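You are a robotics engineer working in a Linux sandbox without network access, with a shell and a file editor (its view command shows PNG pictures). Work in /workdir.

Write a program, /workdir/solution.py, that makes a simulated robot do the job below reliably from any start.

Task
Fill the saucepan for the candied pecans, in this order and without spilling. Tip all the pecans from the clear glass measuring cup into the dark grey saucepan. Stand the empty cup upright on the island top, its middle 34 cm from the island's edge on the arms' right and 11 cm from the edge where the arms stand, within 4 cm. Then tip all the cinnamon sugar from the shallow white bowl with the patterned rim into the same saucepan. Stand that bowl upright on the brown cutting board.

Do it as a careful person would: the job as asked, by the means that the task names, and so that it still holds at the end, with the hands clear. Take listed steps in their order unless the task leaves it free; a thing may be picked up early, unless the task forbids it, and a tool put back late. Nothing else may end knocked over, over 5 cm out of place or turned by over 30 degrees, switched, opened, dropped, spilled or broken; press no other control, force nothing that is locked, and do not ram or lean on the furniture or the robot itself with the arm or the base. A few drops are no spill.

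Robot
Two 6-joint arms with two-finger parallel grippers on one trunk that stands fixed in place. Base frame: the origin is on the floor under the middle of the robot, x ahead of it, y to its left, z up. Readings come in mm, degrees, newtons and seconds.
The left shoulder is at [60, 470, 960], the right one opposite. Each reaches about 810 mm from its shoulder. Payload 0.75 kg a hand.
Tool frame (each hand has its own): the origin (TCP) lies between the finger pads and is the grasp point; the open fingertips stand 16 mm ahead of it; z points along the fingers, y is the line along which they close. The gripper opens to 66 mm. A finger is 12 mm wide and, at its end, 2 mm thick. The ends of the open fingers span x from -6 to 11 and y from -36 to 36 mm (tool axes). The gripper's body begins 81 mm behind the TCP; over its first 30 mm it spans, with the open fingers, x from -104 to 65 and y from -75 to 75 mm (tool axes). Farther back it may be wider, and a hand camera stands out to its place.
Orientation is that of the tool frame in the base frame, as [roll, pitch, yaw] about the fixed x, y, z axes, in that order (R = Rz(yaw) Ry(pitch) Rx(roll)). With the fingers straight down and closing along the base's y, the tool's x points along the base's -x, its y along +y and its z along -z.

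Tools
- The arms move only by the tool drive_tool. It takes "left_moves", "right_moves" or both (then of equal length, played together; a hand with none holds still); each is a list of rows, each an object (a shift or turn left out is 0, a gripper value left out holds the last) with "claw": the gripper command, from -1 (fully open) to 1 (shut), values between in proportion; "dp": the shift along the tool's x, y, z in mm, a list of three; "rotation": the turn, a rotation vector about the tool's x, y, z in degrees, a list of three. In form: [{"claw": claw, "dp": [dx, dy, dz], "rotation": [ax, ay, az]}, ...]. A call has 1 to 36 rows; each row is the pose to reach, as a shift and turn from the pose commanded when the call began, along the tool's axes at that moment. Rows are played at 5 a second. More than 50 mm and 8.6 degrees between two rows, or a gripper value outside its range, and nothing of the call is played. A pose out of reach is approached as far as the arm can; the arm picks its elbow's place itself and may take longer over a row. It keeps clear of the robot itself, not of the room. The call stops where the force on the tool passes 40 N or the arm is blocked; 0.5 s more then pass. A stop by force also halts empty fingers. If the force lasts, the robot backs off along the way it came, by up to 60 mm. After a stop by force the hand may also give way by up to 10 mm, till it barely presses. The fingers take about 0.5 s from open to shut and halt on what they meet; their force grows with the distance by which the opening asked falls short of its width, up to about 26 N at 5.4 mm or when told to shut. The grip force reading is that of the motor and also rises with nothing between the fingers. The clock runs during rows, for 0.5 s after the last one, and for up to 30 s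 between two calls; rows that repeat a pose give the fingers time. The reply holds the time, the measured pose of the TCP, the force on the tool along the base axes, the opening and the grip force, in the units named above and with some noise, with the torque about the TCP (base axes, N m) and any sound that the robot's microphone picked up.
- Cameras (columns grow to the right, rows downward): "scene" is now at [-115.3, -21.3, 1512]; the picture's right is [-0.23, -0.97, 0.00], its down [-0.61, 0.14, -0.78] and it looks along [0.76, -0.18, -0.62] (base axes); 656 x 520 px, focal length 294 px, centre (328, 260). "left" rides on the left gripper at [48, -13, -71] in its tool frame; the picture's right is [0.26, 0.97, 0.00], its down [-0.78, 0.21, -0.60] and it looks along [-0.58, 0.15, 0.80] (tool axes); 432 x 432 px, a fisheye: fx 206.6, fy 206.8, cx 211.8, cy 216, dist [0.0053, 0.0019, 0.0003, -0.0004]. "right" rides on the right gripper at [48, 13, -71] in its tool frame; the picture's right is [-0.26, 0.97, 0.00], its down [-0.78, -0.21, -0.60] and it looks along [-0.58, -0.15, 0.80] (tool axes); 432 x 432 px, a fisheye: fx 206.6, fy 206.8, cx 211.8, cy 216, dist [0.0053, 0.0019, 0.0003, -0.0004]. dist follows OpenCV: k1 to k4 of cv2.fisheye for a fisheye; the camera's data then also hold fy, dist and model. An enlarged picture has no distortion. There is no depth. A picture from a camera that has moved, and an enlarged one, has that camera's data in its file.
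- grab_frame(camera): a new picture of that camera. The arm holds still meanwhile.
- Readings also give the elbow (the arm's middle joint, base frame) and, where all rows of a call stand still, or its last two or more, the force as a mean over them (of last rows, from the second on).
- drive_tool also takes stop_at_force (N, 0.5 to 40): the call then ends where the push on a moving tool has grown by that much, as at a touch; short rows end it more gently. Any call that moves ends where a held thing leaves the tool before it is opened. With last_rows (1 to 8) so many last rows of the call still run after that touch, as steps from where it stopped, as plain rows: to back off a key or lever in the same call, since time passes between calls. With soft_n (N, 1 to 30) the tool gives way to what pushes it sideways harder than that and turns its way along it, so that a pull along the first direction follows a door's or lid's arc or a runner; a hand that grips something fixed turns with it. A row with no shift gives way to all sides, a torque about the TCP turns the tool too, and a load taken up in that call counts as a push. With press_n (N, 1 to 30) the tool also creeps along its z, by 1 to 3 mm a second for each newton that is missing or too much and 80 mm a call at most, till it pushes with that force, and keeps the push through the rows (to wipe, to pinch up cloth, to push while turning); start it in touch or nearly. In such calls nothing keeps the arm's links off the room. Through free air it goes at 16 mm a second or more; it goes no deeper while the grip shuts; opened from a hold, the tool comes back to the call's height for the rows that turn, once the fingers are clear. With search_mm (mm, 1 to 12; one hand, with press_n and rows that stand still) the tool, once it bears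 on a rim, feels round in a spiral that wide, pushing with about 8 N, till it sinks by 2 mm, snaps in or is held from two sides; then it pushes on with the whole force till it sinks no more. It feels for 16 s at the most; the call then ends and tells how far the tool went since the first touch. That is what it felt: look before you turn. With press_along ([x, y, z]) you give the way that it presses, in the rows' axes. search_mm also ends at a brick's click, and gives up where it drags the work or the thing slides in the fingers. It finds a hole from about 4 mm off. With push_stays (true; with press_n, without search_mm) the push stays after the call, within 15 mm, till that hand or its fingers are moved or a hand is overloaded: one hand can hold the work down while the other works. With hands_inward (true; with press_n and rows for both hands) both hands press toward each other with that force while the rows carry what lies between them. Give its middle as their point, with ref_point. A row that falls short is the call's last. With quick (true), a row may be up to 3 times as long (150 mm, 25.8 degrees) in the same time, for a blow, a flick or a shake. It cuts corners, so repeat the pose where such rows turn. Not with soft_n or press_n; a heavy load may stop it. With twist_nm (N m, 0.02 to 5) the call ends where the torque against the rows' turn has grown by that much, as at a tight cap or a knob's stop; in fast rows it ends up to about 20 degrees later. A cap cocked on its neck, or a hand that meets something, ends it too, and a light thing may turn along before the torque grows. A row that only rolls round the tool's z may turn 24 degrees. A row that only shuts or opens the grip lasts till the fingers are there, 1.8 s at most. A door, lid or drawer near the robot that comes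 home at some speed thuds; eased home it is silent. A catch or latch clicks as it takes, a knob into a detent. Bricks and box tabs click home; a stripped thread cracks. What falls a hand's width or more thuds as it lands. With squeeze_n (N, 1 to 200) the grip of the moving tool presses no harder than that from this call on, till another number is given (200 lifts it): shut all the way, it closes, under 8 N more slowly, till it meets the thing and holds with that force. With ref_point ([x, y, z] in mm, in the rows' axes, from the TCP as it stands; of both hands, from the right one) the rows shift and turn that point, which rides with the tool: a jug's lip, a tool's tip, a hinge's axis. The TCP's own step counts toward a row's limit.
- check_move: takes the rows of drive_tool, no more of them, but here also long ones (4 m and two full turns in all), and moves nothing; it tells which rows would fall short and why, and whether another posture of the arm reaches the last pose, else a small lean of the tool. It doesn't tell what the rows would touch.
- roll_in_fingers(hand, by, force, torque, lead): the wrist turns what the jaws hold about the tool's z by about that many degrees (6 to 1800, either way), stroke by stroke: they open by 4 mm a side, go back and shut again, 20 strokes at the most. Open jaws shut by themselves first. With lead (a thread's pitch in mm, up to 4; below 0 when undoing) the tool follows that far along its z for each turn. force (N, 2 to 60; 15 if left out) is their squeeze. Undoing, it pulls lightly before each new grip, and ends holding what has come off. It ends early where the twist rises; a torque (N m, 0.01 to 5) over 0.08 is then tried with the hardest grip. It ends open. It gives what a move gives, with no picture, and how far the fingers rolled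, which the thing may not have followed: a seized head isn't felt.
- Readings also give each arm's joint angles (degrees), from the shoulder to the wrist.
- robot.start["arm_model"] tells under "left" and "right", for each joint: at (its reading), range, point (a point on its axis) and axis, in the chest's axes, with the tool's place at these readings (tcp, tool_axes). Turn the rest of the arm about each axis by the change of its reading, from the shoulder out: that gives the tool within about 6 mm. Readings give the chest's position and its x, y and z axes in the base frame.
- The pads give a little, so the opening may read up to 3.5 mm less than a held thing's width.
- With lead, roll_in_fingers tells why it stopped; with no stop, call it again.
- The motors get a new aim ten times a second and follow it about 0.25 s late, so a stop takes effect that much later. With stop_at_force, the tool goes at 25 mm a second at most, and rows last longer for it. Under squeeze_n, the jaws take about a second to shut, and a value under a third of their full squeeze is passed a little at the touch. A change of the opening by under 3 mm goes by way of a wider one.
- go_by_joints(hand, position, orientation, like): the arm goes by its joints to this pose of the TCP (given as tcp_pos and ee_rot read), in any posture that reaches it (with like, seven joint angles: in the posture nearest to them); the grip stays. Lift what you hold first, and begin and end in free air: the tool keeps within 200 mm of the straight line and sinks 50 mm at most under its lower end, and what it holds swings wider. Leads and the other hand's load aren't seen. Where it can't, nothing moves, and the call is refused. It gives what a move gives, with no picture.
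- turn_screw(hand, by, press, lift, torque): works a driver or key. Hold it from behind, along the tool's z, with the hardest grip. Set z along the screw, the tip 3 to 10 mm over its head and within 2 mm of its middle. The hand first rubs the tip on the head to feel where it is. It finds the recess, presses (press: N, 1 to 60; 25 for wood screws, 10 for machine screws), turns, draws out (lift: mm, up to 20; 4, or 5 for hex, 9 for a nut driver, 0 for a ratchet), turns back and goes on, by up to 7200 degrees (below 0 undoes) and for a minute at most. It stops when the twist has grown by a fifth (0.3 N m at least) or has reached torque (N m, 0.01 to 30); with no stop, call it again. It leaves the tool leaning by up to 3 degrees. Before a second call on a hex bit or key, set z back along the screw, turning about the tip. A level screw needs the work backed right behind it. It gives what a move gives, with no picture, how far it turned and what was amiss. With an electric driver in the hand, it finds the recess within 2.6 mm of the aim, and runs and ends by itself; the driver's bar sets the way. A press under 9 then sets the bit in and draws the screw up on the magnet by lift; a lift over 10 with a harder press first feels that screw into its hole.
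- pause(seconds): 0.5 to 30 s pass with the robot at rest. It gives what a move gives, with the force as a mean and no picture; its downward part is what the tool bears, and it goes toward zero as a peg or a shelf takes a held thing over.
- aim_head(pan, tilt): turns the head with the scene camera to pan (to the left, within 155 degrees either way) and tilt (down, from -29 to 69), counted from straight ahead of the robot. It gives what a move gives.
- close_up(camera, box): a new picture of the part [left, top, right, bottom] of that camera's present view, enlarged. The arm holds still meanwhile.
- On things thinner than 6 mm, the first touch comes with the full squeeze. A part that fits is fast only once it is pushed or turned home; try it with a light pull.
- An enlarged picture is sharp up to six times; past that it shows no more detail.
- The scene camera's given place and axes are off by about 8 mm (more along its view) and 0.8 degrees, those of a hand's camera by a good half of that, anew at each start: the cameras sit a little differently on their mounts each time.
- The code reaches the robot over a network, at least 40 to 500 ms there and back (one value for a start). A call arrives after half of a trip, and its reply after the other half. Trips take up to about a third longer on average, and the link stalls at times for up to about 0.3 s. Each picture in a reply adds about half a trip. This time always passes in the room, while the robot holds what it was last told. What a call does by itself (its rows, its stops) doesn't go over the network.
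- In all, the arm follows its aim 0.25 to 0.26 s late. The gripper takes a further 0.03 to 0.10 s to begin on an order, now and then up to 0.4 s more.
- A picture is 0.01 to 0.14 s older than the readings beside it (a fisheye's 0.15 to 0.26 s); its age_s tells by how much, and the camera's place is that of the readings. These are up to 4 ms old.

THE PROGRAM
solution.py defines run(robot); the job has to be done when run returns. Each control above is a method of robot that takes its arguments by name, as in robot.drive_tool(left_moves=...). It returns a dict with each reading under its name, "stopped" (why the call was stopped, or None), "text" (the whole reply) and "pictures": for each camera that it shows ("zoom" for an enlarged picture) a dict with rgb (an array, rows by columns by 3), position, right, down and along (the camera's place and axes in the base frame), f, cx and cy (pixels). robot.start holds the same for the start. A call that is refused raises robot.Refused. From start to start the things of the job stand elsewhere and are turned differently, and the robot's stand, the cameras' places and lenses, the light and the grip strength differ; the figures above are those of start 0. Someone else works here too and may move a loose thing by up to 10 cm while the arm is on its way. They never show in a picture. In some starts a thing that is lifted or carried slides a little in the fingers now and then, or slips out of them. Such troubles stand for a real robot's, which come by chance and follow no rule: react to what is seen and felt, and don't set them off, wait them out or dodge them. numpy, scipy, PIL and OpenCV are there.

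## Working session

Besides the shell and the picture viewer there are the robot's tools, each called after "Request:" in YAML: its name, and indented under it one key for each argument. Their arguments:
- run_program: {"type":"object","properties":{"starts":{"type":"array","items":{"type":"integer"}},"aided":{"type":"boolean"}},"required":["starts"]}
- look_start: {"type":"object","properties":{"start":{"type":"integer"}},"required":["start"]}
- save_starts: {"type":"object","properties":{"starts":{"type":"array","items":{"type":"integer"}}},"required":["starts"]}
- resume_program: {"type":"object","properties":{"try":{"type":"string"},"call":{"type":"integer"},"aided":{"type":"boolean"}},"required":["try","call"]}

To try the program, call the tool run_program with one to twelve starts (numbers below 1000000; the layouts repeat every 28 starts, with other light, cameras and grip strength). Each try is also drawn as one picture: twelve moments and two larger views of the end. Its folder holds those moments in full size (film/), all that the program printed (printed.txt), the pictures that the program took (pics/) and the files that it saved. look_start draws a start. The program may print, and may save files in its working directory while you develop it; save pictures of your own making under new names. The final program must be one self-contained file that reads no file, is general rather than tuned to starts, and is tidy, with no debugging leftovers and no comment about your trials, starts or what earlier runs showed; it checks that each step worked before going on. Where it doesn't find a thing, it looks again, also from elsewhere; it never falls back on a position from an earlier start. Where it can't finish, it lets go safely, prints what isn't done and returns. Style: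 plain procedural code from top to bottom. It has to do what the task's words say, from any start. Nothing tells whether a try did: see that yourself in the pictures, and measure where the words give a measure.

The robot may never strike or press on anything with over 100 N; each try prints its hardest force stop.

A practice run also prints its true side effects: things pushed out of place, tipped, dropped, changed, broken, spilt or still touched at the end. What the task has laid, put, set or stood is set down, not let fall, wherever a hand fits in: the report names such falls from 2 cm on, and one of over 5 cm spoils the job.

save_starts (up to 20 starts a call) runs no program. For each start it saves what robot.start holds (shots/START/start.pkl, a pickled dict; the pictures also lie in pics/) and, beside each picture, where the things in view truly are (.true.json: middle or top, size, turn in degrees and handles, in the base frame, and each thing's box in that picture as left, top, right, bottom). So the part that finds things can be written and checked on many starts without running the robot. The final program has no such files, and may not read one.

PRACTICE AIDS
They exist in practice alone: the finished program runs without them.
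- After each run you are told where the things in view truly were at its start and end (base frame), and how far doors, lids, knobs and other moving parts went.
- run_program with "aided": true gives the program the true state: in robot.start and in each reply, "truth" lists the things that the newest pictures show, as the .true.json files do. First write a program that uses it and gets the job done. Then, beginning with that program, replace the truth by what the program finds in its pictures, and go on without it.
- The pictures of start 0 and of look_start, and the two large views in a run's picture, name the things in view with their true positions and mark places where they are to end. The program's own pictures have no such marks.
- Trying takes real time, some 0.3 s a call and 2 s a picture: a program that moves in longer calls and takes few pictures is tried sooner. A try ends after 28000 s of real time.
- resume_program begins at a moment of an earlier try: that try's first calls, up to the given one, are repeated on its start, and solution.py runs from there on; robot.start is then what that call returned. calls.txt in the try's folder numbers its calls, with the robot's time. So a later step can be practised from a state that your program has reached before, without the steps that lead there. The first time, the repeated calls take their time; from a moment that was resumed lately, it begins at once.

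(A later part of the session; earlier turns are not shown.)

View /workdir/dev/m.png

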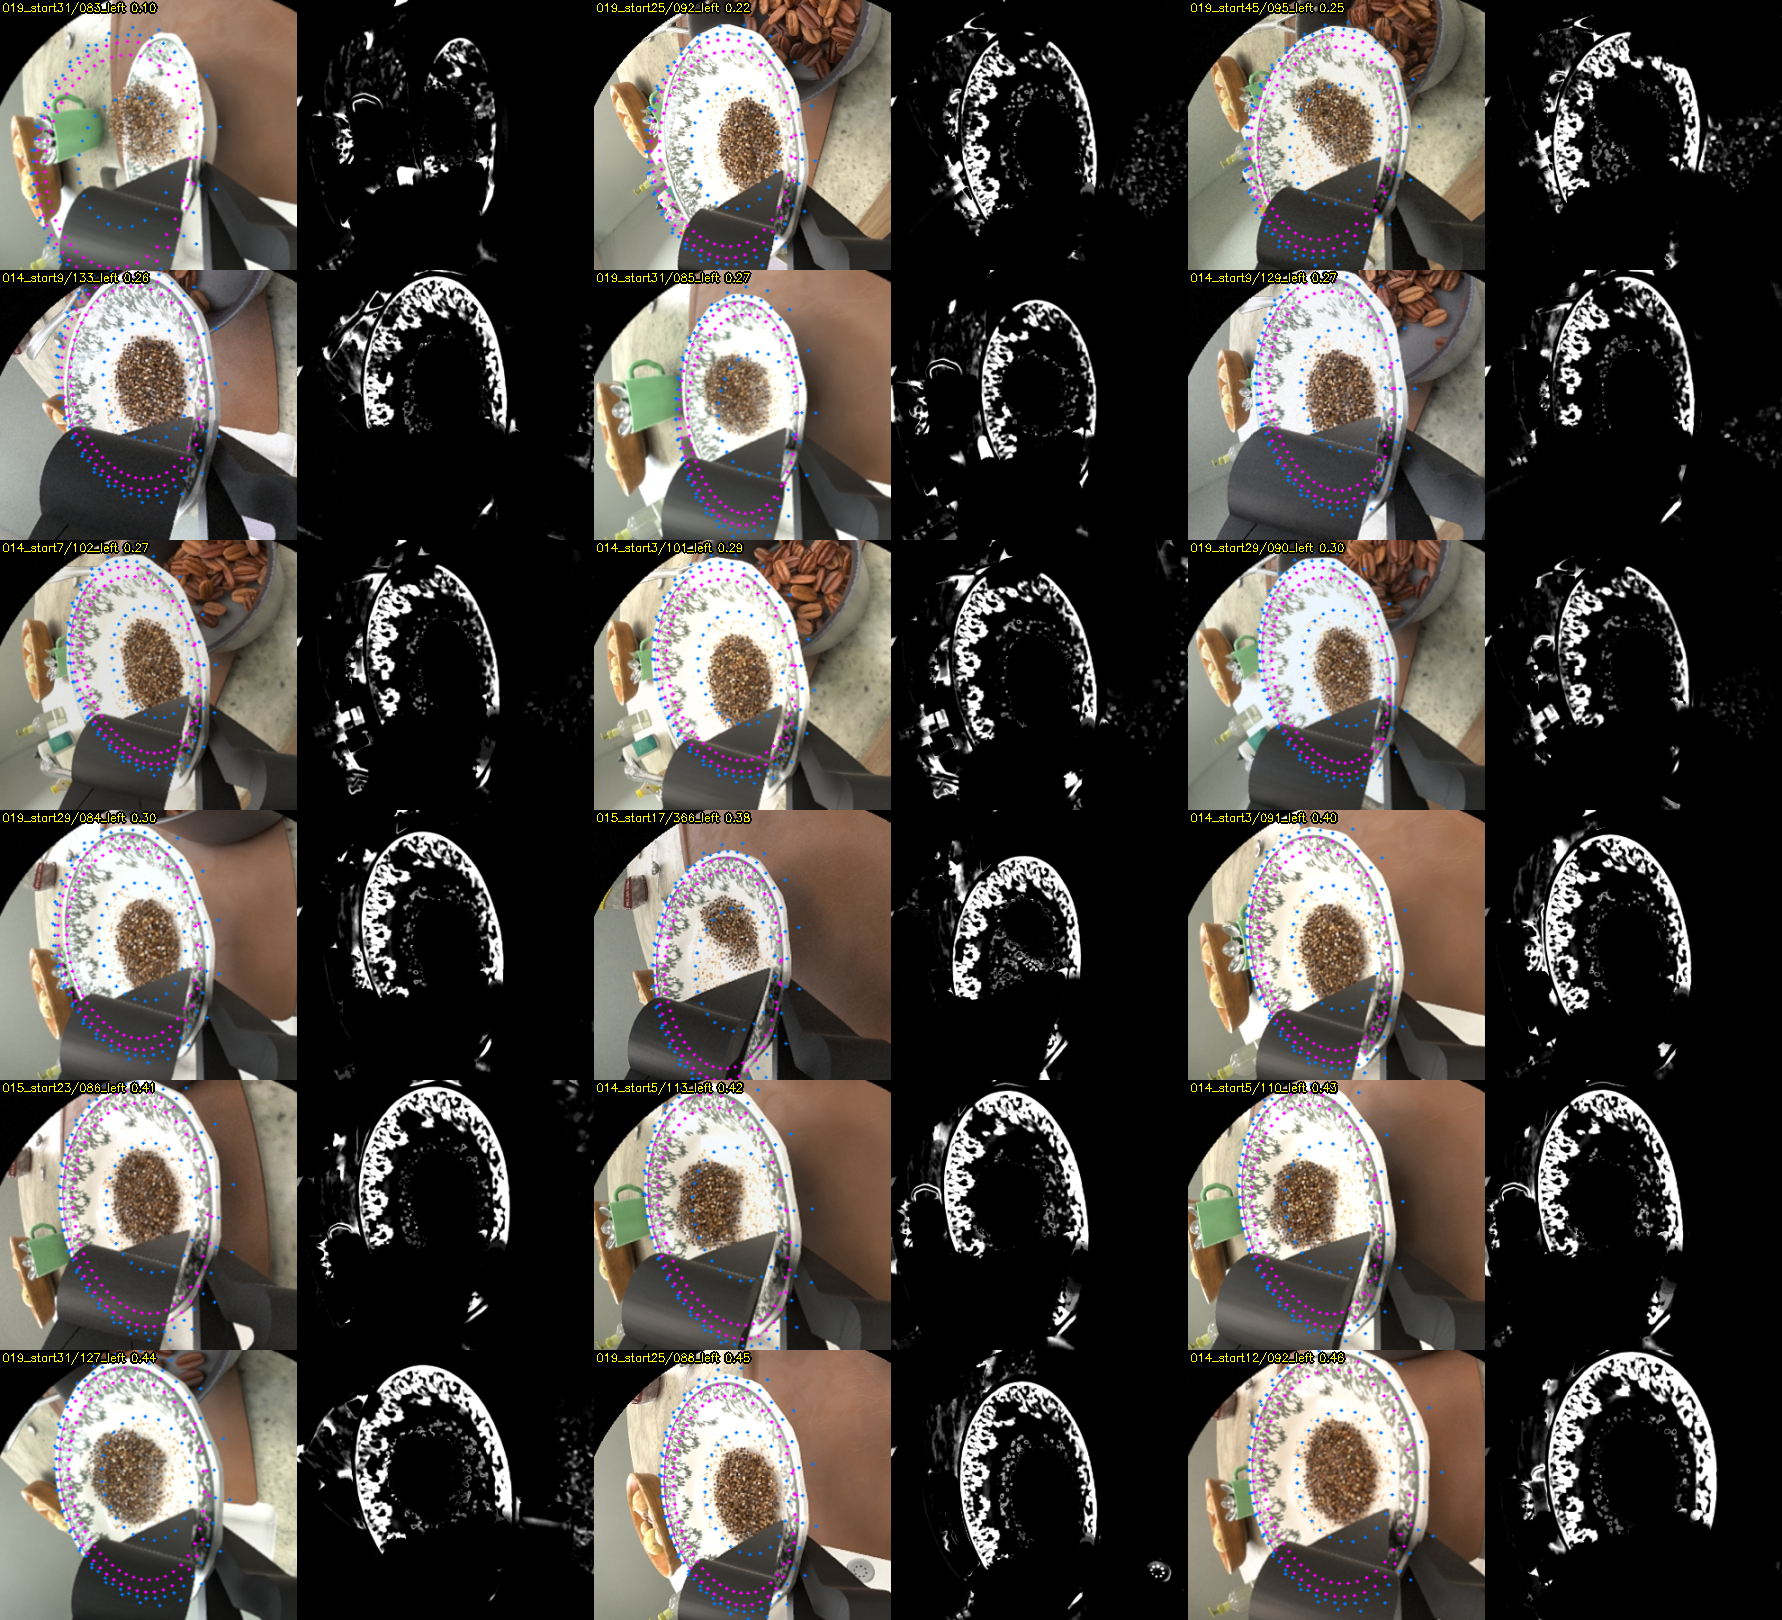

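```bash
cd /workdir; ls; ls dev src runs; wc -l src/*.py dev/d_stub.py; cat src/a_head.py src/b_geom.py
```

```text
__pycache__
dev
pics
runs
shots
solution.py
src
start0
dev:
core.py
d_stub.py
data.py
ds.py
epi.py
exp1.py
exp2.py
exp3.py
exp4.py
exp5.py
exp6.py
exp7.py
exp8.py
exp9.py
expc.py
expp.py
kin.py
lg.py
m.png
m0.png
m1.png
m_left.png
m_right.png
mk.sh
mont.py
mounts.pkl
ov.py
scan.py
showlog.py
t1.py
t2.py
t3.py
t4.py
t5.py
t6.py
t7.py
t8.py
t9.py
tau.py
tplan.py

runs:
003_start0
004_start0
005_start0
006_start0
007_start0
008_start0
009_start0
009_start1
009_start2
010_start1
010_start3
010_start5
011_start1
012_start0
013_start0
014_start1
014_start10
014_start11
014_start12
014_start2
014_start3
014_start4
014_start5
014_start6
014_start7
014_start8
014_start9
015_start10
015_start13
015_start14
015_start15
015_start16
015_start17
015_start18
015_start19
015_start20
015_start21
015_start22
015_start23
016_start17
017_start10
018_start10
018_start17
018_start2
018_start20
019_start24
019_start25
019_start26
019_start27
019_start28
019_start29
019_start30
019_start31
019_start32
019_start33
019_start38
019_start45

src:
a_head.py
b_geom.py
c_arm.py
d1_match.py
e_plan.py
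f_task.py
   54 src/a_head.py
   55 src/b_geom.py
  144 src/c_arm.py
  109 src/d1_match.py
   94 src/e_plan.py
  195 src/f_task.py
   40 dev/d_stub.py
  691 total
"""Tip the pecans and then the cinnamon sugar into the saucepan, and stand the empty vessels down.

Both vessels are wider than the gripper, so each is pinched by its wall. Lengths are in mm, angles in degrees.
A vessel's frame has its origin in the middle of the rim and z up its axis; the cup's x points at its handle.
"""
import itertools

import cv2
import numpy as np
from scipy.optimize import least_squares
from scipy.spatial.transform import Rotation

X, Y, UP = np.eye(3)

# The kitchen and the job.
COUNTER_Z = 915.0
BOARD_Z = 921.0
CUP_FROM_RIGHT, CUP_FROM_FRONT = 340.0, 110.0
PAN = {'name': 'saucepan', 'radius': 91.0, 'rim_z': 1006.0}
CUP = {
    'name': 'measuring cup', 'hand': 'right', 'radius': 55.5, 'height': 93.0, 'rim_z': 1008.0,
    'profile': [(57, 0), (43, -93)], 'extras': [(70, 0, -12), (98, 0, -30), (98, 0, -62), (-69, 0, 0)],
    'wall': 8.0, 'slant': 33.0, 'depth': 22.0, 'pinch_turn': -47.0, 'keep_off': [(0, 55), (180, 25)],
    'weight': 0.5, 'tilts': [35, 60, 80, 90, 100, 110, 122], 'throw': 34.0,
    'lip_turns': [(50, 15), (50, 0), (35, 0), (35, -15), (20, -15), (65, 25)],
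}
BOWL = {
    'name': 'bowl', 'hand': 'left', 'radius': 75.0, 'height': 49.0, 'rim_z': 970.0,
    'profile': [(78, 0), (58, -28), (35, -49)], 'extras': [],
    'wall': 35.0, 'slant': 0.0, 'depth': 20.0, 'pinch_turn': 0.0, 'keep_off': [],
    'weight': 0.3, 'tilts': [18, 36, 54, 70, 85, 100, 115], 'throw': 24.0,
    'lip_turns': [(55, 45), (70, 55)],
}

# The arms.
REACH = 556.0           # shoulder to wrist; farther out, joint friction alone reads as an overload
EASY_REACH = 525.0
CLEARANCE = 24.0        # kept over the pan's rim
LIFTABLE = 1540.0       # the most leverage that a shoulder can still raise
FREE_SAG = np.array([0.0, 0.6, -0.3, 0.0, 0.0, 0.0])        # in stictions, as is the most that is believed
MOST_SAG = np.array([4.0, 2.2, 2.5, 6.0, 6.0, 6.0])
ATTEMPTS = 6
HALF_OPEN, SHUT = 0.0, 1.0
FOREARM_TO_TOOL = np.array([[0.0, 0, 1], [0, 1, 0], [-1, 0, 0]])
HAND_POINTS = np.array(
    [(x, y, z) for x in (-30, 30) for y in (-75, 75) for z in (-81, -111)]
    + [(x, y, z) for x, z in ((65, -60), (65, -95), (-104, -81), (-135, -110), (-135, -160)) for y in (-27, 27)]
    + [(x, y, z) for x in (-35, 35) for y in (-35, 35) for z in (-150, -235)], float)


class Setback(Exception):
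    """A step didn't work."""


# ---------------------------------------------------------------- geometry

def unit(v):
    return np.asarray(v, float) / np.linalg.norm(v)


def heading(deg):
    a = np.radians(deg)
    return np.stack([np.cos(a), np.sin(a), np.zeros_like(a, float)], -1)


def azimuth(v):
    return float(np.degrees(np.arctan2(v[1], v[0])))


def wrap(deg):
    return (deg + 180.0) % 360.0 - 180.0


def turn(axis, deg):
    return Rotation.from_rotvec(unit(axis) * deg, degrees=True).as_matrix()


def rotvec(R):
    return Rotation.from_matrix(R).as_rotvec(degrees=True)


def pose(R, p):
    T = np.eye(4)
    T[:3, :3], T[:3, 3] = R, p
    return T


def shifted(T, d):
    return pose(T[:3, :3], T[:3, 3] + d)


def carried(T, points):
    return np.asarray(points, float) @ T[:3, :3].T + T[:3, 3]


def gap(A, B):
    """Distance and angle between two poses."""
    return np.linalg.norm(A[:3, 3] - B[:3, 3]), np.linalg.norm(rotvec(A[:3, :3] @ B[:3, :3].T))


def circle(radius, z=0.0, count=36):
    return radius * heading(np.arange(count) * 360.0 / count) + z * UP


def outline(vessel):
    """Points on the outside of a vessel, in its frame."""
    return np.vstack([circle(r, z) for r, z in vessel['profile']] + [np.reshape(vessel['extras'], (-1, 3))])
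```

```bash
cd /workdir; cat src/c_arm.py src/d1_match.py dev/d_stub.py
```

```text
# ---------------------------------------------------------------- arms

def describe_arm(start, hand):
    model, home = start['arm_model'][hand], tool_pose(start, hand)
    shoulder, elbow, wrist = (np.array(model['point'][i]) for i in (1, 3, 5))
    return {
        'hand': hand, 'shoulder': shoulder + start['chest position'],
        'links': [np.linalg.norm(a - b) for a, b in ((shoulder, elbow), (elbow, wrist), (wrist, model['tcp']))],
        'home': home, 'goal': home, 'aim': home, 'sag': FREE_SAG, 'hold': None, 'way_out': UP,
    }


def tool_pose(reply, hand):
    R = Rotation.from_euler('xyz', reply[hand + '_ee_rot'], degrees=True).as_matrix()
    return pose(R, reply[hand + '_tcp_pos'])


def wrist_offset(arm, T):
    return T[:3, 3] - arm['links'][2] * T[:3, 2] - arm['shoulder']


def arm_angles(arm, T):
    """Swivel, shoulder, elbow, forearm roll, wrist bend and hand roll that put the tool at T."""
    upper, fore = arm['links'][:2]
    w = wrist_offset(arm, T)
    d = min(np.linalg.norm(w), upper + fore - 0.1)
    at_shoulder = np.degrees(np.arccos((d * d + upper ** 2 - fore ** 2) / (2 * d * upper)))
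    at_wrist = np.degrees(np.arccos((d * d + fore ** 2 - upper ** 2) / (2 * d * fore)))
    rise = np.degrees(np.arctan2(w[2], np.hypot(w[0], w[1])))
    forearm = turn(UP, azimuth(w)) @ turn(Y, at_wrist - rise)
    wrist = Rotation.from_matrix(forearm.T @ T[:3, :3] @ FOREARM_TO_TOOL.T).as_euler('XYX', degrees=True)
    return np.r_[azimuth(w), rise + at_shoulder, at_shoulder + at_wrist, wrist]


def arm_pose(arm, q):
    upper = turn(UP, q[0]) @ turn(Y, -q[1])
    forearm = upper @ turn(Y, q[2])
    R = forearm @ Rotation.from_euler('XYX', q[3:], degrees=True).as_matrix() @ FOREARM_TO_TOOL
    return pose(R, arm['shoulder'] + np.array(arm['links']) @ [upper[:, 0], forearm[:, 0], R[:, 2]])


def on_wrist(arm, q, R):
    """The tool's pose with swivel, shoulder and elbow at q and the tool turned as R."""
    straight = arm_pose(arm, np.r_[q[:3], 0.0, 0.0, 0.0])
    return pose(R, straight[:3, 3] + arm['links'][2] * (R[:, 2] - straight[:3, 2]))


def steps(arm, A, B, mm, deg):
    """The way from A to B in pieces of about mm and deg, with swivel, shoulder and elbow turning evenly."""
    far, angle = gap(A, B)
    count = max(1, int(np.ceil(max(far / mm, angle / deg))))
    qa, qb, spin = arm_angles(arm, A), arm_angles(arm, B), Rotation.from_matrix(B[:3, :3] @ A[:3, :3].T).as_rotvec()
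    return [on_wrist(arm, qa + s * (qb - qa), Rotation.from_rotvec(s * spin).as_matrix() @ A[:3, :3])
            for s in np.arange(1, count + 1) / count]


def strain(arm, poses):
    """By how many degrees the poses ask for an awkward wrist: 0 if they are all comfortable."""
    q = np.array([arm_angles(arm, T) for T in poses])
    return max(0.0, 20 - q[:, 4].min(), q[:, 4].max() - 116, np.abs(q[:, [3, 5]]).max() - 162)


def within_reach(arm, T, reach=EASY_REACH):
    """T, drawn level towards the shoulder as far as it is beyond reach."""
    w = wrist_offset(arm, T)
    beyond = np.hypot(w[0], w[1]) - np.sqrt(max(reach ** 2 - w[2] ** 2, 0.0))
    return shifted(T, -max(beyond, 0.0) * heading(azimuth(w)))


def stiction(arm, T):
    """How far each joint's command must lead before the joint moves."""
    lever = np.linalg.norm((T[:3, 3] - arm['shoulder'])[:2])
    return np.array([0.15, 0.0022 * lever, 0.55, 0.4, 0.3, 0.3])


def here(bot, arm):
    return tool_pose(bot['now'], arm['hand'])


def play(bot, arm, aims, claw=None):
    """Send commanded poses to the arm. Returns why it stopped early, or None."""
    aims = [T for A, B in zip([arm['aim']] + aims, aims) for T in steps(arm, A, B, 40.0, 8.4)]
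    for first in range(0, len(aims), 36):
        chunk = aims[first:first + 36]
        rows = []
        for T in chunk:
            D = np.linalg.inv(arm['aim']) @ T
            rows.append({'dp': D[:3, 3].tolist(), 'rotation': rotvec(D[:3, :3]).tolist()})
            if claw is not None:
                rows[-1]['claw'] = claw
        bot['now'] = bot['robot'].drive_tool(**{arm['hand'] + '_moves': rows})
        if bot['now']['stopped']:
            arm['aim'] = arm['goal'] = here(bot, arm)
            return bot['now']['stopped']
        arm['aim'] = chunk[-1]
    return None


def glide(bot, arm, path, mm=25.0, deg=6.0, claw=None, correct=True):
    """Take the tool along the path, with each joint's command leading by its sag and its stiction.

    With correct, the move starts from where the tool has really got to, and the sag is learnt from where it ends.
    """
    origin = here(bot, arm) if correct else arm['goal']
    q, way, aims = arm_angles(arm, origin), np.zeros(6), []
    for T in [T for A, B in zip([origin] + path, path) for T in steps(arm, A, B, mm, deg)]:
        q_before, q = q, arm_angles(arm, T)
        way = np.clip(0.6 * way + wrap(q - q_before) / 0.2, -1, 1)
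        aims.append(arm_pose(arm, q + stiction(arm, T) * (arm['sag'] + way)))
    arm['goal'] = path[-1]
    stopped = play(bot, arm, aims, claw)
    if correct and not stopped:
        lag = wrap(arm_angles(arm, arm['aim']) - arm_angles(arm, here(bot, arm)))
        arm['sag'] = np.clip(lag / stiction(arm, arm['goal']) - way, -MOST_SAG, MOST_SAG)
    return stopped


def move(bot, arm, path, tries=1, **pace):
    """Glide along the path. In free air, where only the joints' friction can stop the arm, give it several tries."""
    for _ in range(tries):
        origin = here(bot, arm)
        stopped = glide(bot, arm, path, **pace)
        if not stopped:
            return
        if 'force' not in stopped:
            break
        path = [T for A, B in zip([origin] + path, path) for T in steps(arm, A, B, 20.0, 6.0)]
        path = path[int(np.argmin([np.dot(gap(T, here(bot, arm)), (1, 3)) for T in path])):]
    raise Setback(f"the {arm['hand']} arm was {stopped}")


def settle(bot, arm, T, within):
    """Correct the tool's place till it is that near to T; tells whether it is about there."""
    for _ in range(3):
        if gap(T, here(bot, arm))[0] < within or glide(bot, arm, [T], mm=8):
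            break
    return gap(T, here(bot, arm))[0] < 2 * within


def set_claw(bot, arm, claw):
    play(bot, arm, [arm['aim']] * 4, claw)
    return bot['now'][arm['hand'] + '_gripper_width']


# ---------------------------------------------------------------- matching models to pictures

def project(cam, points):
    d = np.asarray(points, float) - cam['position']
    x, y, z = d @ cam['right'], d @ cam['down'], d @ cam['along']
    if cam.get('model') == 'fisheye':
        r = np.hypot(x, y) + 1e-9
        a = np.arctan2(r, z)
        s = a * np.polyval([*cam['dist'][::-1], 1.0], a * a) / r
    else:
        s = 1.0 / np.maximum(z, 1.0)
    return np.stack([cam['cx'] + cam['f'] * s * x, cam['cy'] + cam.get('fy', cam['f']) * s * y], -1)


def sample(cam, image, points):
    """The image's values at rows of points in space; 0 outside the picture."""
    return cv2.remap(image, project(cam, points).astype(np.float32), None, cv2.INTER_LINEAR)


def blurred(image, pixels):
    return cv2.GaussianBlur(image, (0, 0), pixels)


def disc(pixels):
    return cv2.getStructuringElement(cv2.MORPH_ELLIPSE, (2 * int(pixels / 2) + 3,) * 2)


def ramp(values, low, high):
    return np.clip((values - low) / (high - low), 0.0, 1.0)


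def tones(cam):
    """Logarithms of red, green and blue: their contrasts don't depend on exposure or colour cast."""
    return np.moveaxis(np.log(blurred(cam['rgb'].astype(np.float32), 0.8) + 25.0), 2, 0)


def glass_edges(cam, scale):
    """Narrow bands that are a little greener than what lies on either side."""
    red, green, _ = tones(cam)
    tint = green - red
    tint = np.clip(tint - np.median(tint[green > np.log(110.0)]), -0.06, None)
    return ramp(cv2.morphologyEx(tint, cv2.MORPH_TOPHAT, disc(11.0 * scale)), 0.015, 0.07) * ramp(tint, 0.33, 0.22)


def china_pattern(cam, scale):
    """Fine dark marks, not brown, on white."""
    red, green, blue = tones(cam)
    ground = cv2.morphologyEx(blue, cv2.MORPH_CLOSE, disc(9.0 * scale))
    white = np.percentile(ground, 97)
    tint = green - red - np.median((green - red)[blue > white - 0.2])
    greyish = ramp(tint, -0.09, -0.04) * ramp(tint, 0.25, 0.17)
    return ramp(ground - blue, 0.03, 0.22) * ramp(ground - white, -0.65, -0.4) * greyish


def template(*groups):
    """Points and weights from groups of (points, weight of the whole group)."""
    return np.vstack([p for p, _ in groups]), np.concatenate([np.full(len(p), w / len(p)) for p, w in groups])


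def cup_template():
    bearings = np.arange(0.0, 360.0, 5.0)
    radii = np.minimum(55.0 / np.cos(np.radians(np.clip(np.abs(bearings - 180.0) - 35.0, None, 0.0))), 65.0)
    handle = [(66, 0, -11), (74, 0, -11), (82, 0, -13), (89, 0, -19), (93, 0, -28), (95, 0, -40), (96, 0, -52)]
    return template((radii[:, None] * heading(bearings) - 2.5 * UP, 0.9), (np.array(handle, float), 0.1))


def bowl_template():
    return template((circle(72.7, -2.0, 48), 0.6), (circle(67.3, -9.0, 48), 0.4),
                    (circle(76.4, 0.0, 48), -0.6), (circle(82.0, 0.0, 24), -0.2), (circle(47.0, -33.0, 24), -0.2))


def match(cam, evidence, model, guess, spread, pivot=None):
    """The pose near guess at which the model's points gather the most evidence, and how much that is.

    spread bounds the shifts along and the turns about the axes of pivot, which is the guess itself by default.
    """
    pivot = guess if pivot is None else pivot
    points, weights = carried(np.linalg.inv(pivot) @ guess, model[0]), model[1]
    scale = cam['f'] / np.linalg.norm(guess[:3, 3] - cam['position'])
    image = evidence(cam, scale).astype(np.float32)
    spread, rng = np.array(spread, float), np.random.default_rng(0)

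    def motions(trials):
        tilts = Rotation.from_rotvec(trials[:, 3:] * spread[3:] * [1, 1, 0], degrees=True)
        spins = Rotation.from_rotvec(trials[:, 3:] * spread[3:] * [0, 0, 1], degrees=True)
        return pivot[:3, :3] @ (tilts * spins).as_matrix(), carried(pivot, trials[:, :3] * spread[:3])

    def merit(trials, view):
        R, p = motions(trials)
        gathered = sample(cam, view, points @ R.transpose(0, 2, 1) + p[:, None]) @ weights
        return gathered * (1.0 - 0.02 * (trials ** 2).sum(axis=1)) - (np.abs(trials).max(axis=1) > 1.0)

    trials = rng.uniform(-1, 1, (12000, 6)) * (spread > 0)
    for mm, keep in ((4.0, 200), (2.0, 90), (0.8, 48)):
        view = blurred(image, max(mm * scale, 0.6))
        merits = merit(trials, view)
        order = np.argsort(-merits)[:keep]
        trials, merits = trials[order], merits[order]
        for _ in range(40):
            a, b = rng.integers(keep, size=(2, keep))
            leader = np.argsort(-merits)[rng.integers(keep // 6, size=keep)]
            pull = (trials[leader] - trials + trials[a] - trials[b]) * (rng.random((keep, 6)) < 0.8)
            jitter = rng.normal(size=trials.shape) * (spread > 0) * mm / np.maximum(spread, 4.0)
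            bred = trials + rng.random((keep, 1)) * (pull + 0.3 * jitter)
            bred_merits = merit(bred, view)
            better = bred_merits > merits
            trials[better], merits[better] = bred[better], bred_merits[better]
    R, p = motions(trials[[merits.argmax()]])
    return pose(R[0], p[0]) @ np.linalg.inv(pivot) @ guess, float(merits.max())
NAMES={'measuring cup':'glass measuring cup','bowl':'patterned bowl','saucepan':'saucepan'}
def project(cam, P):
    d = np.asarray(P, float) - cam['position']
    x, y, z = d @ cam['right'], d @ cam['down'], d @ cam['along']
    return np.stack([cam['cx'] + cam['f'] * x/z, cam['cy'] + cam['f'] * y/z], -1)
def tr(name): return SEEN[NAMES.get(name,name)]
def aim_head(bot,pan,tilt):
    bot['now']=bot['robot'].aim_head(pan=pan,tilt=tilt)
    bot['scene']=bot['robot'].grab_frame(camera='scene')['pictures']['scene']
def zoom(bot,P,half):
    c=bot['scene']; u=project(c,P); h=half*c['f']/((P-c['position'])@c['along'])
    bot['robot'].close_up(camera='scene',box=[int(u[0]-h),int(u[1]-h*0.8),int(u[0]+h),int(u[1]+h*0.8)])
def true_pose(v):
    t=tr(v['name'])
    if v is CUP: return pose(turn(UP,t['yaw']+180),np.array([*t['centre'][:2],1008.])+18*heading(t['yaw']))
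    return pose(np.eye(3),[*t['centre'][:2],t['foot_top_z'][0]+49])
def find_vessel(bot,v):
    zoom(bot,true_pose(v)[:3,3],150); return true_pose(v)
def see_vessel(bot,arm,v,V,spread):
    bot['robot'].grab_frame(camera=arm['hand']); W=true_pose(v)
    return W if gap(W,V)[0]<spread else None
def align_cameras(bot,v,V): zoom(bot,V[:3,3],150)
def measure_grip(bot,arm):
    bot['robot'].grab_frame(camera=arm['hand']); h=arm['hold']; v=h['vessel']
    c=carried(held_pose(bot,arm),[18 if v is CUP else 0,0,-v['height']/2]); e=np.array(tr(v['name'])['centre'])-c
    return h['grip'],(v['depth'] if np.linalg.norm(e)<24 else 0),0
def find_pan(bot,near=None):
    t=tr('saucepan'); P=np.array([*t['centre'][:2],1006.])-88.5*heading(t['yaw']); zoom(bot,P,230)
    t=tr('saucepan'); return np.array([*t['centre'][:2],1006.])-88.5*heading(t['yaw'])
def snapshot(bot,arm): zoom(bot,np.array([*tr('saucepan')['centre'][:2],1040.])-[88,0,0],230); bot['robot'].grab_frame(camera=arm['hand'])
def is_empty(bot,arm): return True
def find_goal(bot,v):
    t=tr('island top'); return np.array([t['centre'][0]-640+110,t['centre'][1]-943.5+340,0])
def goal_place(bot,arm,goal):
    R=arm['hold']['rest']
    if arm['hold']['vessel'] is CUP: return np.array([*(goal-22*R[:3,0])[:2],R[2,3]])
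    return R[:3,3]
def check_placed(bot,v): bot['robot'].grab_frame(camera='scene'); zoom(bot,true_pose(v)[:3,3],150)
```

```bash
cd /workdir; cat src/e_plan.py src/f_task.py
```

```text
# ---------------------------------------------------------------- planning

def inward(vessel, bearing):
    """The way down the vessel's wall at that bearing."""
    wall = np.radians(vessel['wall'])
    return -np.cos(wall) * UP - np.sin(wall) * heading(bearing)


def pinch(vessel, bearing):
    """The tool's pose in the vessel's frame for a pinch on the wall at that bearing."""
    down, along = inward(vessel, bearing), heading(bearing - 90.0)
    slant = np.radians(vessel['slant'])
    y, z = np.cross(along, down), np.cos(slant) * down + np.sin(slant) * along
    centring = 0.5 * vessel['depth'] * np.tan(slant) - 4 * np.sin(slant)
    place = vessel['radius'] * heading(bearing) + vessel['depth'] * down + centring * along
    return pose(np.c_[np.cross(y, z), y, z], place)


def choose_bearing(arm, vessel, V):
    """Where on the rim to pinch: on the shoulder's side, and clear of handle and spout."""
    wanted = azimuth(arm['shoulder'] - V[:3, 3]) + vessel['pinch_turn'] - azimuth(V[:3, 0])
    for bearing in sorted(range(0, 360, 3), key=lambda b: abs(wrap(b - wanted))):
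        G = V @ pinch(vessel, bearing)
        free = all(abs(wrap(bearing - at)) >= by for at, by in vessel['keep_off'])
        if free and strain(arm, [G]) == 0 and np.linalg.norm(wrist_offset(arm, G)) < REACH + 25:
            return bearing
    raise Setback(f"the {vessel['name']} is out of reach")


def pour_pose(arm, hold, pan, tilt, lip_turn, swing):
    """The tool's pose that tips the vessel by tilt with its lip low over the pan, as nearly as the arm reaches.

    lip_turn takes the lip round the rim, from opposite the pinch towards the hand's camera.
    swing takes the wrist round the lip, from the line to the shoulder.
    """
    vessel, grip = hold['vessel'], hold['grip']
    lip_bearing = hold['bearing'] + 180.0 - lip_turn
    tipped = turn(Y, tilt) @ turn(UP, -lip_bearing)
    V = pose(tipped, -tipped @ (vessel['radius'] * heading(lip_bearing)))
    direction = azimuth(arm['shoulder'] - pan) + swing - azimuth(carried(V @ grip, -arm['links'][2] * UP))
    V = pose(turn(UP, direction), pan - vessel['throw'] * heading(direction)) @ V
    lowest = min(carried(V, outline(vessel))[:, 2].min(), carried(V @ grip, HAND_POINTS)[:, 2].min())
    reach = EASY_REACH if tilt == vessel['tilts'][0] else REACH
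    return within_reach(arm, shifted(V, (pan[2] + CLEARANCE - lowest) * UP) @ grip, reach)


def landing(hold, T, pan):
    """With the tool at T: how far from the pan's middle the contents come down, and from how high over its rim."""
    V = T @ np.linalg.inv(hold['grip'])
    rim = carried(V, circle(hold['vessel']['radius'], count=90))
    miss = rim[rim[:, 2].argmin()] + hold['vessel']['throw'] * heading(azimuth(V[:3, 2])) - pan
    return np.linalg.norm(miss[:2]), miss[2]


def leverage(arm, hold, T):
    """The shoulder's load with the tool at T: the level distances of elbow, wrist, hand and vessel, by weight."""
    q = arm_angles(arm, T)
    middle = carried(T @ np.linalg.inv(hold['grip']), -0.5 * hold['vessel']['height'] * UP)
    masses = np.vstack([carried(T, [-arm['links'][2] * UP, -110.0 * UP]), middle]) - arm['shoulder']
    return arm['links'][0] * np.cos(np.radians(q[1])) + masses @ heading(q[0]) @ [1, 1, hold['vessel']['weight']]


def plan_pour(arm, hold, pan):
    """The tool's poses for the vessel's tilts. Where the shoulder is too weak to rise, it only sinks."""
    tilts = hold['vessel']['tilts']
    best, least = None, np.inf
    for lip_turns, swing in itertools.product(hold['vessel']['lip_turns'], range(-60, 61, 10)):
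        turns = np.interp(tilts, [tilts[1], tilts[-2]], lip_turns)
        poses = [pour_pose(arm, hold, pan, tilt, lip_turn, swing) for tilt, lip_turn in zip(tilts, turns)]
        q = np.array([arm_angles(arm, T) for T in poses])
        if leverage(arm, hold, poses[-2]) > LIFTABLE:
            q[:, 1] = np.maximum.accumulate(q[::-1, 1])[::-1]
            poses = [on_wrist(arm, angles, T[:3, :3]) for angles, T in zip(q, poses)]
        miss, fall = np.array([landing(hold, T, pan) for T in poses[3:]]).T
        winding = np.abs(np.diff(q[:, 3:], axis=0)).sum()
        stretch = np.mean([max(np.linalg.norm(wrist_offset(arm, T)) - EASY_REACH, 0.0) for T in poses])
        cost = miss.mean() + 0.6 * fall.mean() + 0.2 * stretch + 0.04 * winding + 3 * strain(arm, poses)
        if miss.max() < 50.0 and strain(arm, poses) < 8.0 and cost < least:
            best, least = poses, cost
    if best is None:
        raise Setback('the saucepan is out of reach')
    return best


def plan_return(arm, hold, T, poised):
    """From T back to the pour's first pose: swing the hand inwards till the shoulder can lift, rise, bend the elbow."""
    q, q_poised = arm_angles(arm, T), arm_angles(arm, poised)
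    side = np.sign(wrap(azimuth(T[:3, 2]) - q[0]))
    swung = [on_wrist(arm, q, turn(UP, side * swing) @ T[:3, :3]) for swing in range(0, 81, 10)]
    folded = next((F for F in swung if leverage(arm, hold, F) < LIFTABLE), swung[-1])
    risen = on_wrist(arm, q + [0, 4, 0, 0, 0, 0], folded[:3, :3])
    return [folded, risen, on_wrist(arm, [*q_poised[:2], min(q[2], q_poised[2])], poised[:3, :3]), poised]


# ---------------------------------------------------------------- the job

def bring(bot, arm, path, **pace):
    """Take the held vessel through these poses."""
    move(bot, arm, [within_reach(arm, V @ arm['hold']['grip'], REACH) for V in path], tries=5, **pace)


def held_pose(bot, arm):
    return here(bot, arm) @ np.linalg.inv(arm['hold']['grip'])


def is_holding(bot, arm):
    return arm['hold'] is not None and bot['now'][arm['hand'] + '_gripper_width'] > 1.2


def check_hold(bot, arm):
    """Measure how the vessel sits in the fingers now. Tells how far that has moved it."""
    hold = arm['hold']
    vessel = hold['vessel']
    if not is_holding(bot, arm):
        raise Setback(f"the {vessel['name']} has left the fingers")
    if bot['now'][arm['hand'] + '_gripper_width'] > hold['width'] + 4.0:
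        raise Setback(f"the {vessel['name']} is prying the fingers apart")
    before = held_pose(bot, arm)
    hold['grip'], depth, twist = measure_grip(bot, arm)
    if depth < vessel['depth'] - 11.0 or twist > 17.0:
        raise Setback(f"the {vessel['name']} is sliding out of the fingers")
    return np.linalg.norm(carried(before, outline(vessel)) - carried(held_pose(bot, arm), outline(vessel)), axis=1).max()


def hover_over(bot, arm, vessel):
    """Bring the open hand over the vessel, following it if it is moved. Returns its pose and where to pinch."""
    V = find_vessel(bot, vessel)
    for _ in range(5):
        bearing = choose_bearing(arm, vessel, V)
        view = shifted(V @ pinch(vessel, bearing), 105.0 * UP)
        move(bot, arm, [within_reach(arm, view, REACH)], tries=3, mm=35, deg=8, claw=HALF_OPEN)
        seen = see_vessel(bot, arm, vessel, V, 130.0)
        if seen is None:
            move(bot, arm, [arm['home']], tries=3, mm=35, deg=8)
            V = find_vessel(bot, vessel)
        elif gap(seen, V)[0] < 30.0 and gap(seen, V)[1] < 25.0:
            return seen, choose_bearing(arm, vessel, seen)
        else:
            V = seen
    raise Setback(f"the hand's camera doesn't find the {vessel['name']}")


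def pick_up(bot, arm, vessel):
    V, bearing = hover_over(bot, arm, vessel)
    align_cameras(bot, vessel, V)
    grip, down = pinch(vessel, bearing), inward(vessel, bearing)
    poised = V @ shifted(grip, -58.0 * down)
    move(bot, arm, [poised], mm=15)
    settle(bot, arm, poised, 4.0)
    closer = see_vessel(bot, arm, vessel, V, 25.0)
    if closer is None:
        raise Setback(f"the {vessel['name']} isn't under the fingers any more")
    V = closer
    arm['way_out'] = -V[:3, :3] @ down
    if not settle(bot, arm, V @ shifted(grip, -52.0 * down), 3.0):
        raise Setback(f"the hand can't be lined up with the {vessel['name']}")
    move(bot, arm, [V @ shifted(grip, -15.0 * down)], mm=10)
    move(bot, arm, [V @ grip], mm=6)
    settle(bot, arm, V @ grip, 3.0)
    width = min(set_claw(bot, arm, SHUT), 9.0)
    arm['hold'] = {'vessel': vessel, 'bearing': bearing, 'grip': grip, 'rest': V, 'width': width}
    check_hold(bot, arm)


def lift(bot, arm, height):
    """Raise the held vessel off its stand, making sure on the way that the pinch holds."""
    for up in np.linspace(0.0, height, int(np.ceil(height / 35.0)) + 1)[1:]:
        bring(bot, arm, [shifted(arm['hold']['rest'], up * UP)], mm=12)
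        check_hold(bot, arm)


def tip_out(bot, arm):
    """Empty the held vessel into the pan and bring it back upright to where it was."""
    hold, way_back = arm['hold'], [arm['goal']]
    pan = find_pan(bot)
    plan = plan_pour(arm, hold, pan)
    try:
        move(bot, arm, plan[:1], tries=5, mm=20, deg=4)
        check_hold(bot, arm)
        pan = find_pan(bot, pan)
        plan = plan_pour(arm, hold, pan)
        way_back.insert(0, plan[0])
        move(bot, arm, plan[:2], tries=5, mm=12, deg=3)
        check_hold(bot, arm)
        if np.linalg.norm(find_pan(bot, pan) - pan) > 20.0:
            raise Setback('the saucepan has been moved')
        move(bot, arm, plan[2:3], tries=5, mm=10, deg=3, correct=False)
        move(bot, arm, plan[3:], tries=5, mm=10, deg=1.5, correct=False)
        rocked = [plan[-1] @ pose(turn(UP, roll), np.zeros(3)) for roll in (6, -6, 6, -6, 0)]
        move(bot, arm, rocked, tries=2, deg=6.0, correct=False)
        bot['now'] = bot['robot'].pause(seconds=1.0)
        snapshot(bot, arm)
    finally:
        if is_holding(bot, arm):
            if len(way_back) > 1:
                way_back[:1] = plan_return(arm, hold, arm['goal'], way_back[0])
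            for T in way_back:
                move(bot, arm, [T], tries=5, mm=15, deg=4, correct=T is way_back[-1])


def set_down(bot, arm, place):
    """Stand the held vessel with the middle of its rim at that place, feeling for the surface, and let go."""
    hold = arm['hold']
    V = pose(hold['rest'][:3, :3], place)
    now = held_pose(bot, arm)[:3, 3]
    if np.linalg.norm((now - place)[:2]) > 25.0:
        height = max(now[2] - place[2], 30.0)
        bring(bot, arm, [pose(V[:3, :3], [*now[:2], place[2] + height]), shifted(V, height * UP)], mm=20)
    if now[2] - place[2] > 22.0:
        bring(bot, arm, [shifted(V, 22.0 * UP)], mm=15)
        settle(bot, arm, shifted(V, 22.0 * UP) @ hold['grip'], 4.0)
    lagging = 0.0
    while lagging < 13.0 and held_pose(bot, arm)[2, 3] > place[2] - 30.0:
        before = here(bot, arm)
        if glide(bot, arm, [shifted(arm['goal'], -8.0 * UP)], mm=4.1, correct=False):
            break
        sunk = before[2, 3] - here(bot, arm)[2, 3]
        lagging = 0.0 if sunk > 6.0 else lagging + 8.0 - sunk
    if lagging < 13.0 and not bot['now']['stopped']:
        raise Setback(f"there is nothing under the {hold['vessel']['name']}")
    arm['way_out'] = -V[:3, :3] @ inward(hold['vessel'], hold['bearing'])
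    withdraw(bot, arm)


def withdraw(bot, arm):
    """Open the fingers and take them up, off whatever is between them."""
    T = here(bot, arm)
    arm.update(hold=None, sag=FREE_SAG, goal=T)
    glide(bot, arm, [T], correct=False)
    set_claw(bot, arm, HALF_OPEN)
    glide(bot, arm, [shifted(T, 25.0 * arm['way_out'])], mm=8)
    glide(bot, arm, [shifted(T, 60.0 * arm['way_out'])], mm=12)
    T = shifted(T, 60.0 * arm['way_out'])
    glide(bot, arm, [within_reach(arm, shifted(T, max(1100.0 - T[2, 3], 0.0) * UP))])


def let_go(bot, arm):
    """After a setback: stand whatever is held back where it came from, and take the hand away."""
    hold = arm['hold']
    if is_holding(bot, arm):
        low = shifted(hold['rest'] @ pinch(hold['vessel'], hold['bearing']), 35.0 * UP)
        if here(bot, arm)[2, 3] > low[2, 3]:
            glide(bot, arm, [low], mm=20)
    if is_holding(bot, arm):
        hold['grip'] = measure_grip(bot, arm)[0]
        set_down(bot, arm, hold['rest'][:3, 3])
    else:
        withdraw(bot, arm)
    glide(bot, arm, [arm['home']], mm=35, deg=8)


def serve(bot, arm, vessel, todo):
    """Empty one vessel into the pan and stand it at its place, striking both steps off the list."""
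    emptied = False
    for _ in range(ATTEMPTS):
        try:
            goal = find_goal(bot, vessel)
            pick_up(bot, arm, vessel)
            if emptied:
                lift(bot, arm, 30.0)
            else:
                lift(bot, arm, PAN['rim_z'] + CLEARANCE + vessel['height'] - vessel['rim_z'] + 8.0)
                tip_out(bot, arm)
                check_hold(bot, arm)
                if not is_empty(bot, arm):
                    raise Setback(f"something is left in the {vessel['name']}")
                emptied = True
                todo.pop(0)
            set_down(bot, arm, goal_place(bot, arm, goal))
            move(bot, arm, [arm['home']], tries=3, mm=35, deg=8)
            check_placed(bot, vessel)
            todo.pop(0)
            return
        except Setback as setback:
            print(f'Setback: {setback}.')
            let_go(bot, arm)
    raise Setback(f"the {vessel['name']} has had all its attempts")


def run(robot):
    bot = {'robot': robot, 'now': robot.start, 'offset': np.zeros(3)}
    todo = ['tip the pecans into the saucepan', 'stand the cup on the island top',
            'tip the cinnamon sugar into the saucepan', 'stand the bowl on the cutting board']
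    try:
        aim_head(bot, 0.0, 45.0)
        for vessel in (CUP, BOWL):
            serve(bot, describe_arm(robot.start, vessel['hand']), vessel, todo)
    except (Setback, robot.Refused) as setback:
        print(f"Giving up, as {setback}. Not done: {'; '.join(todo)}.")
```

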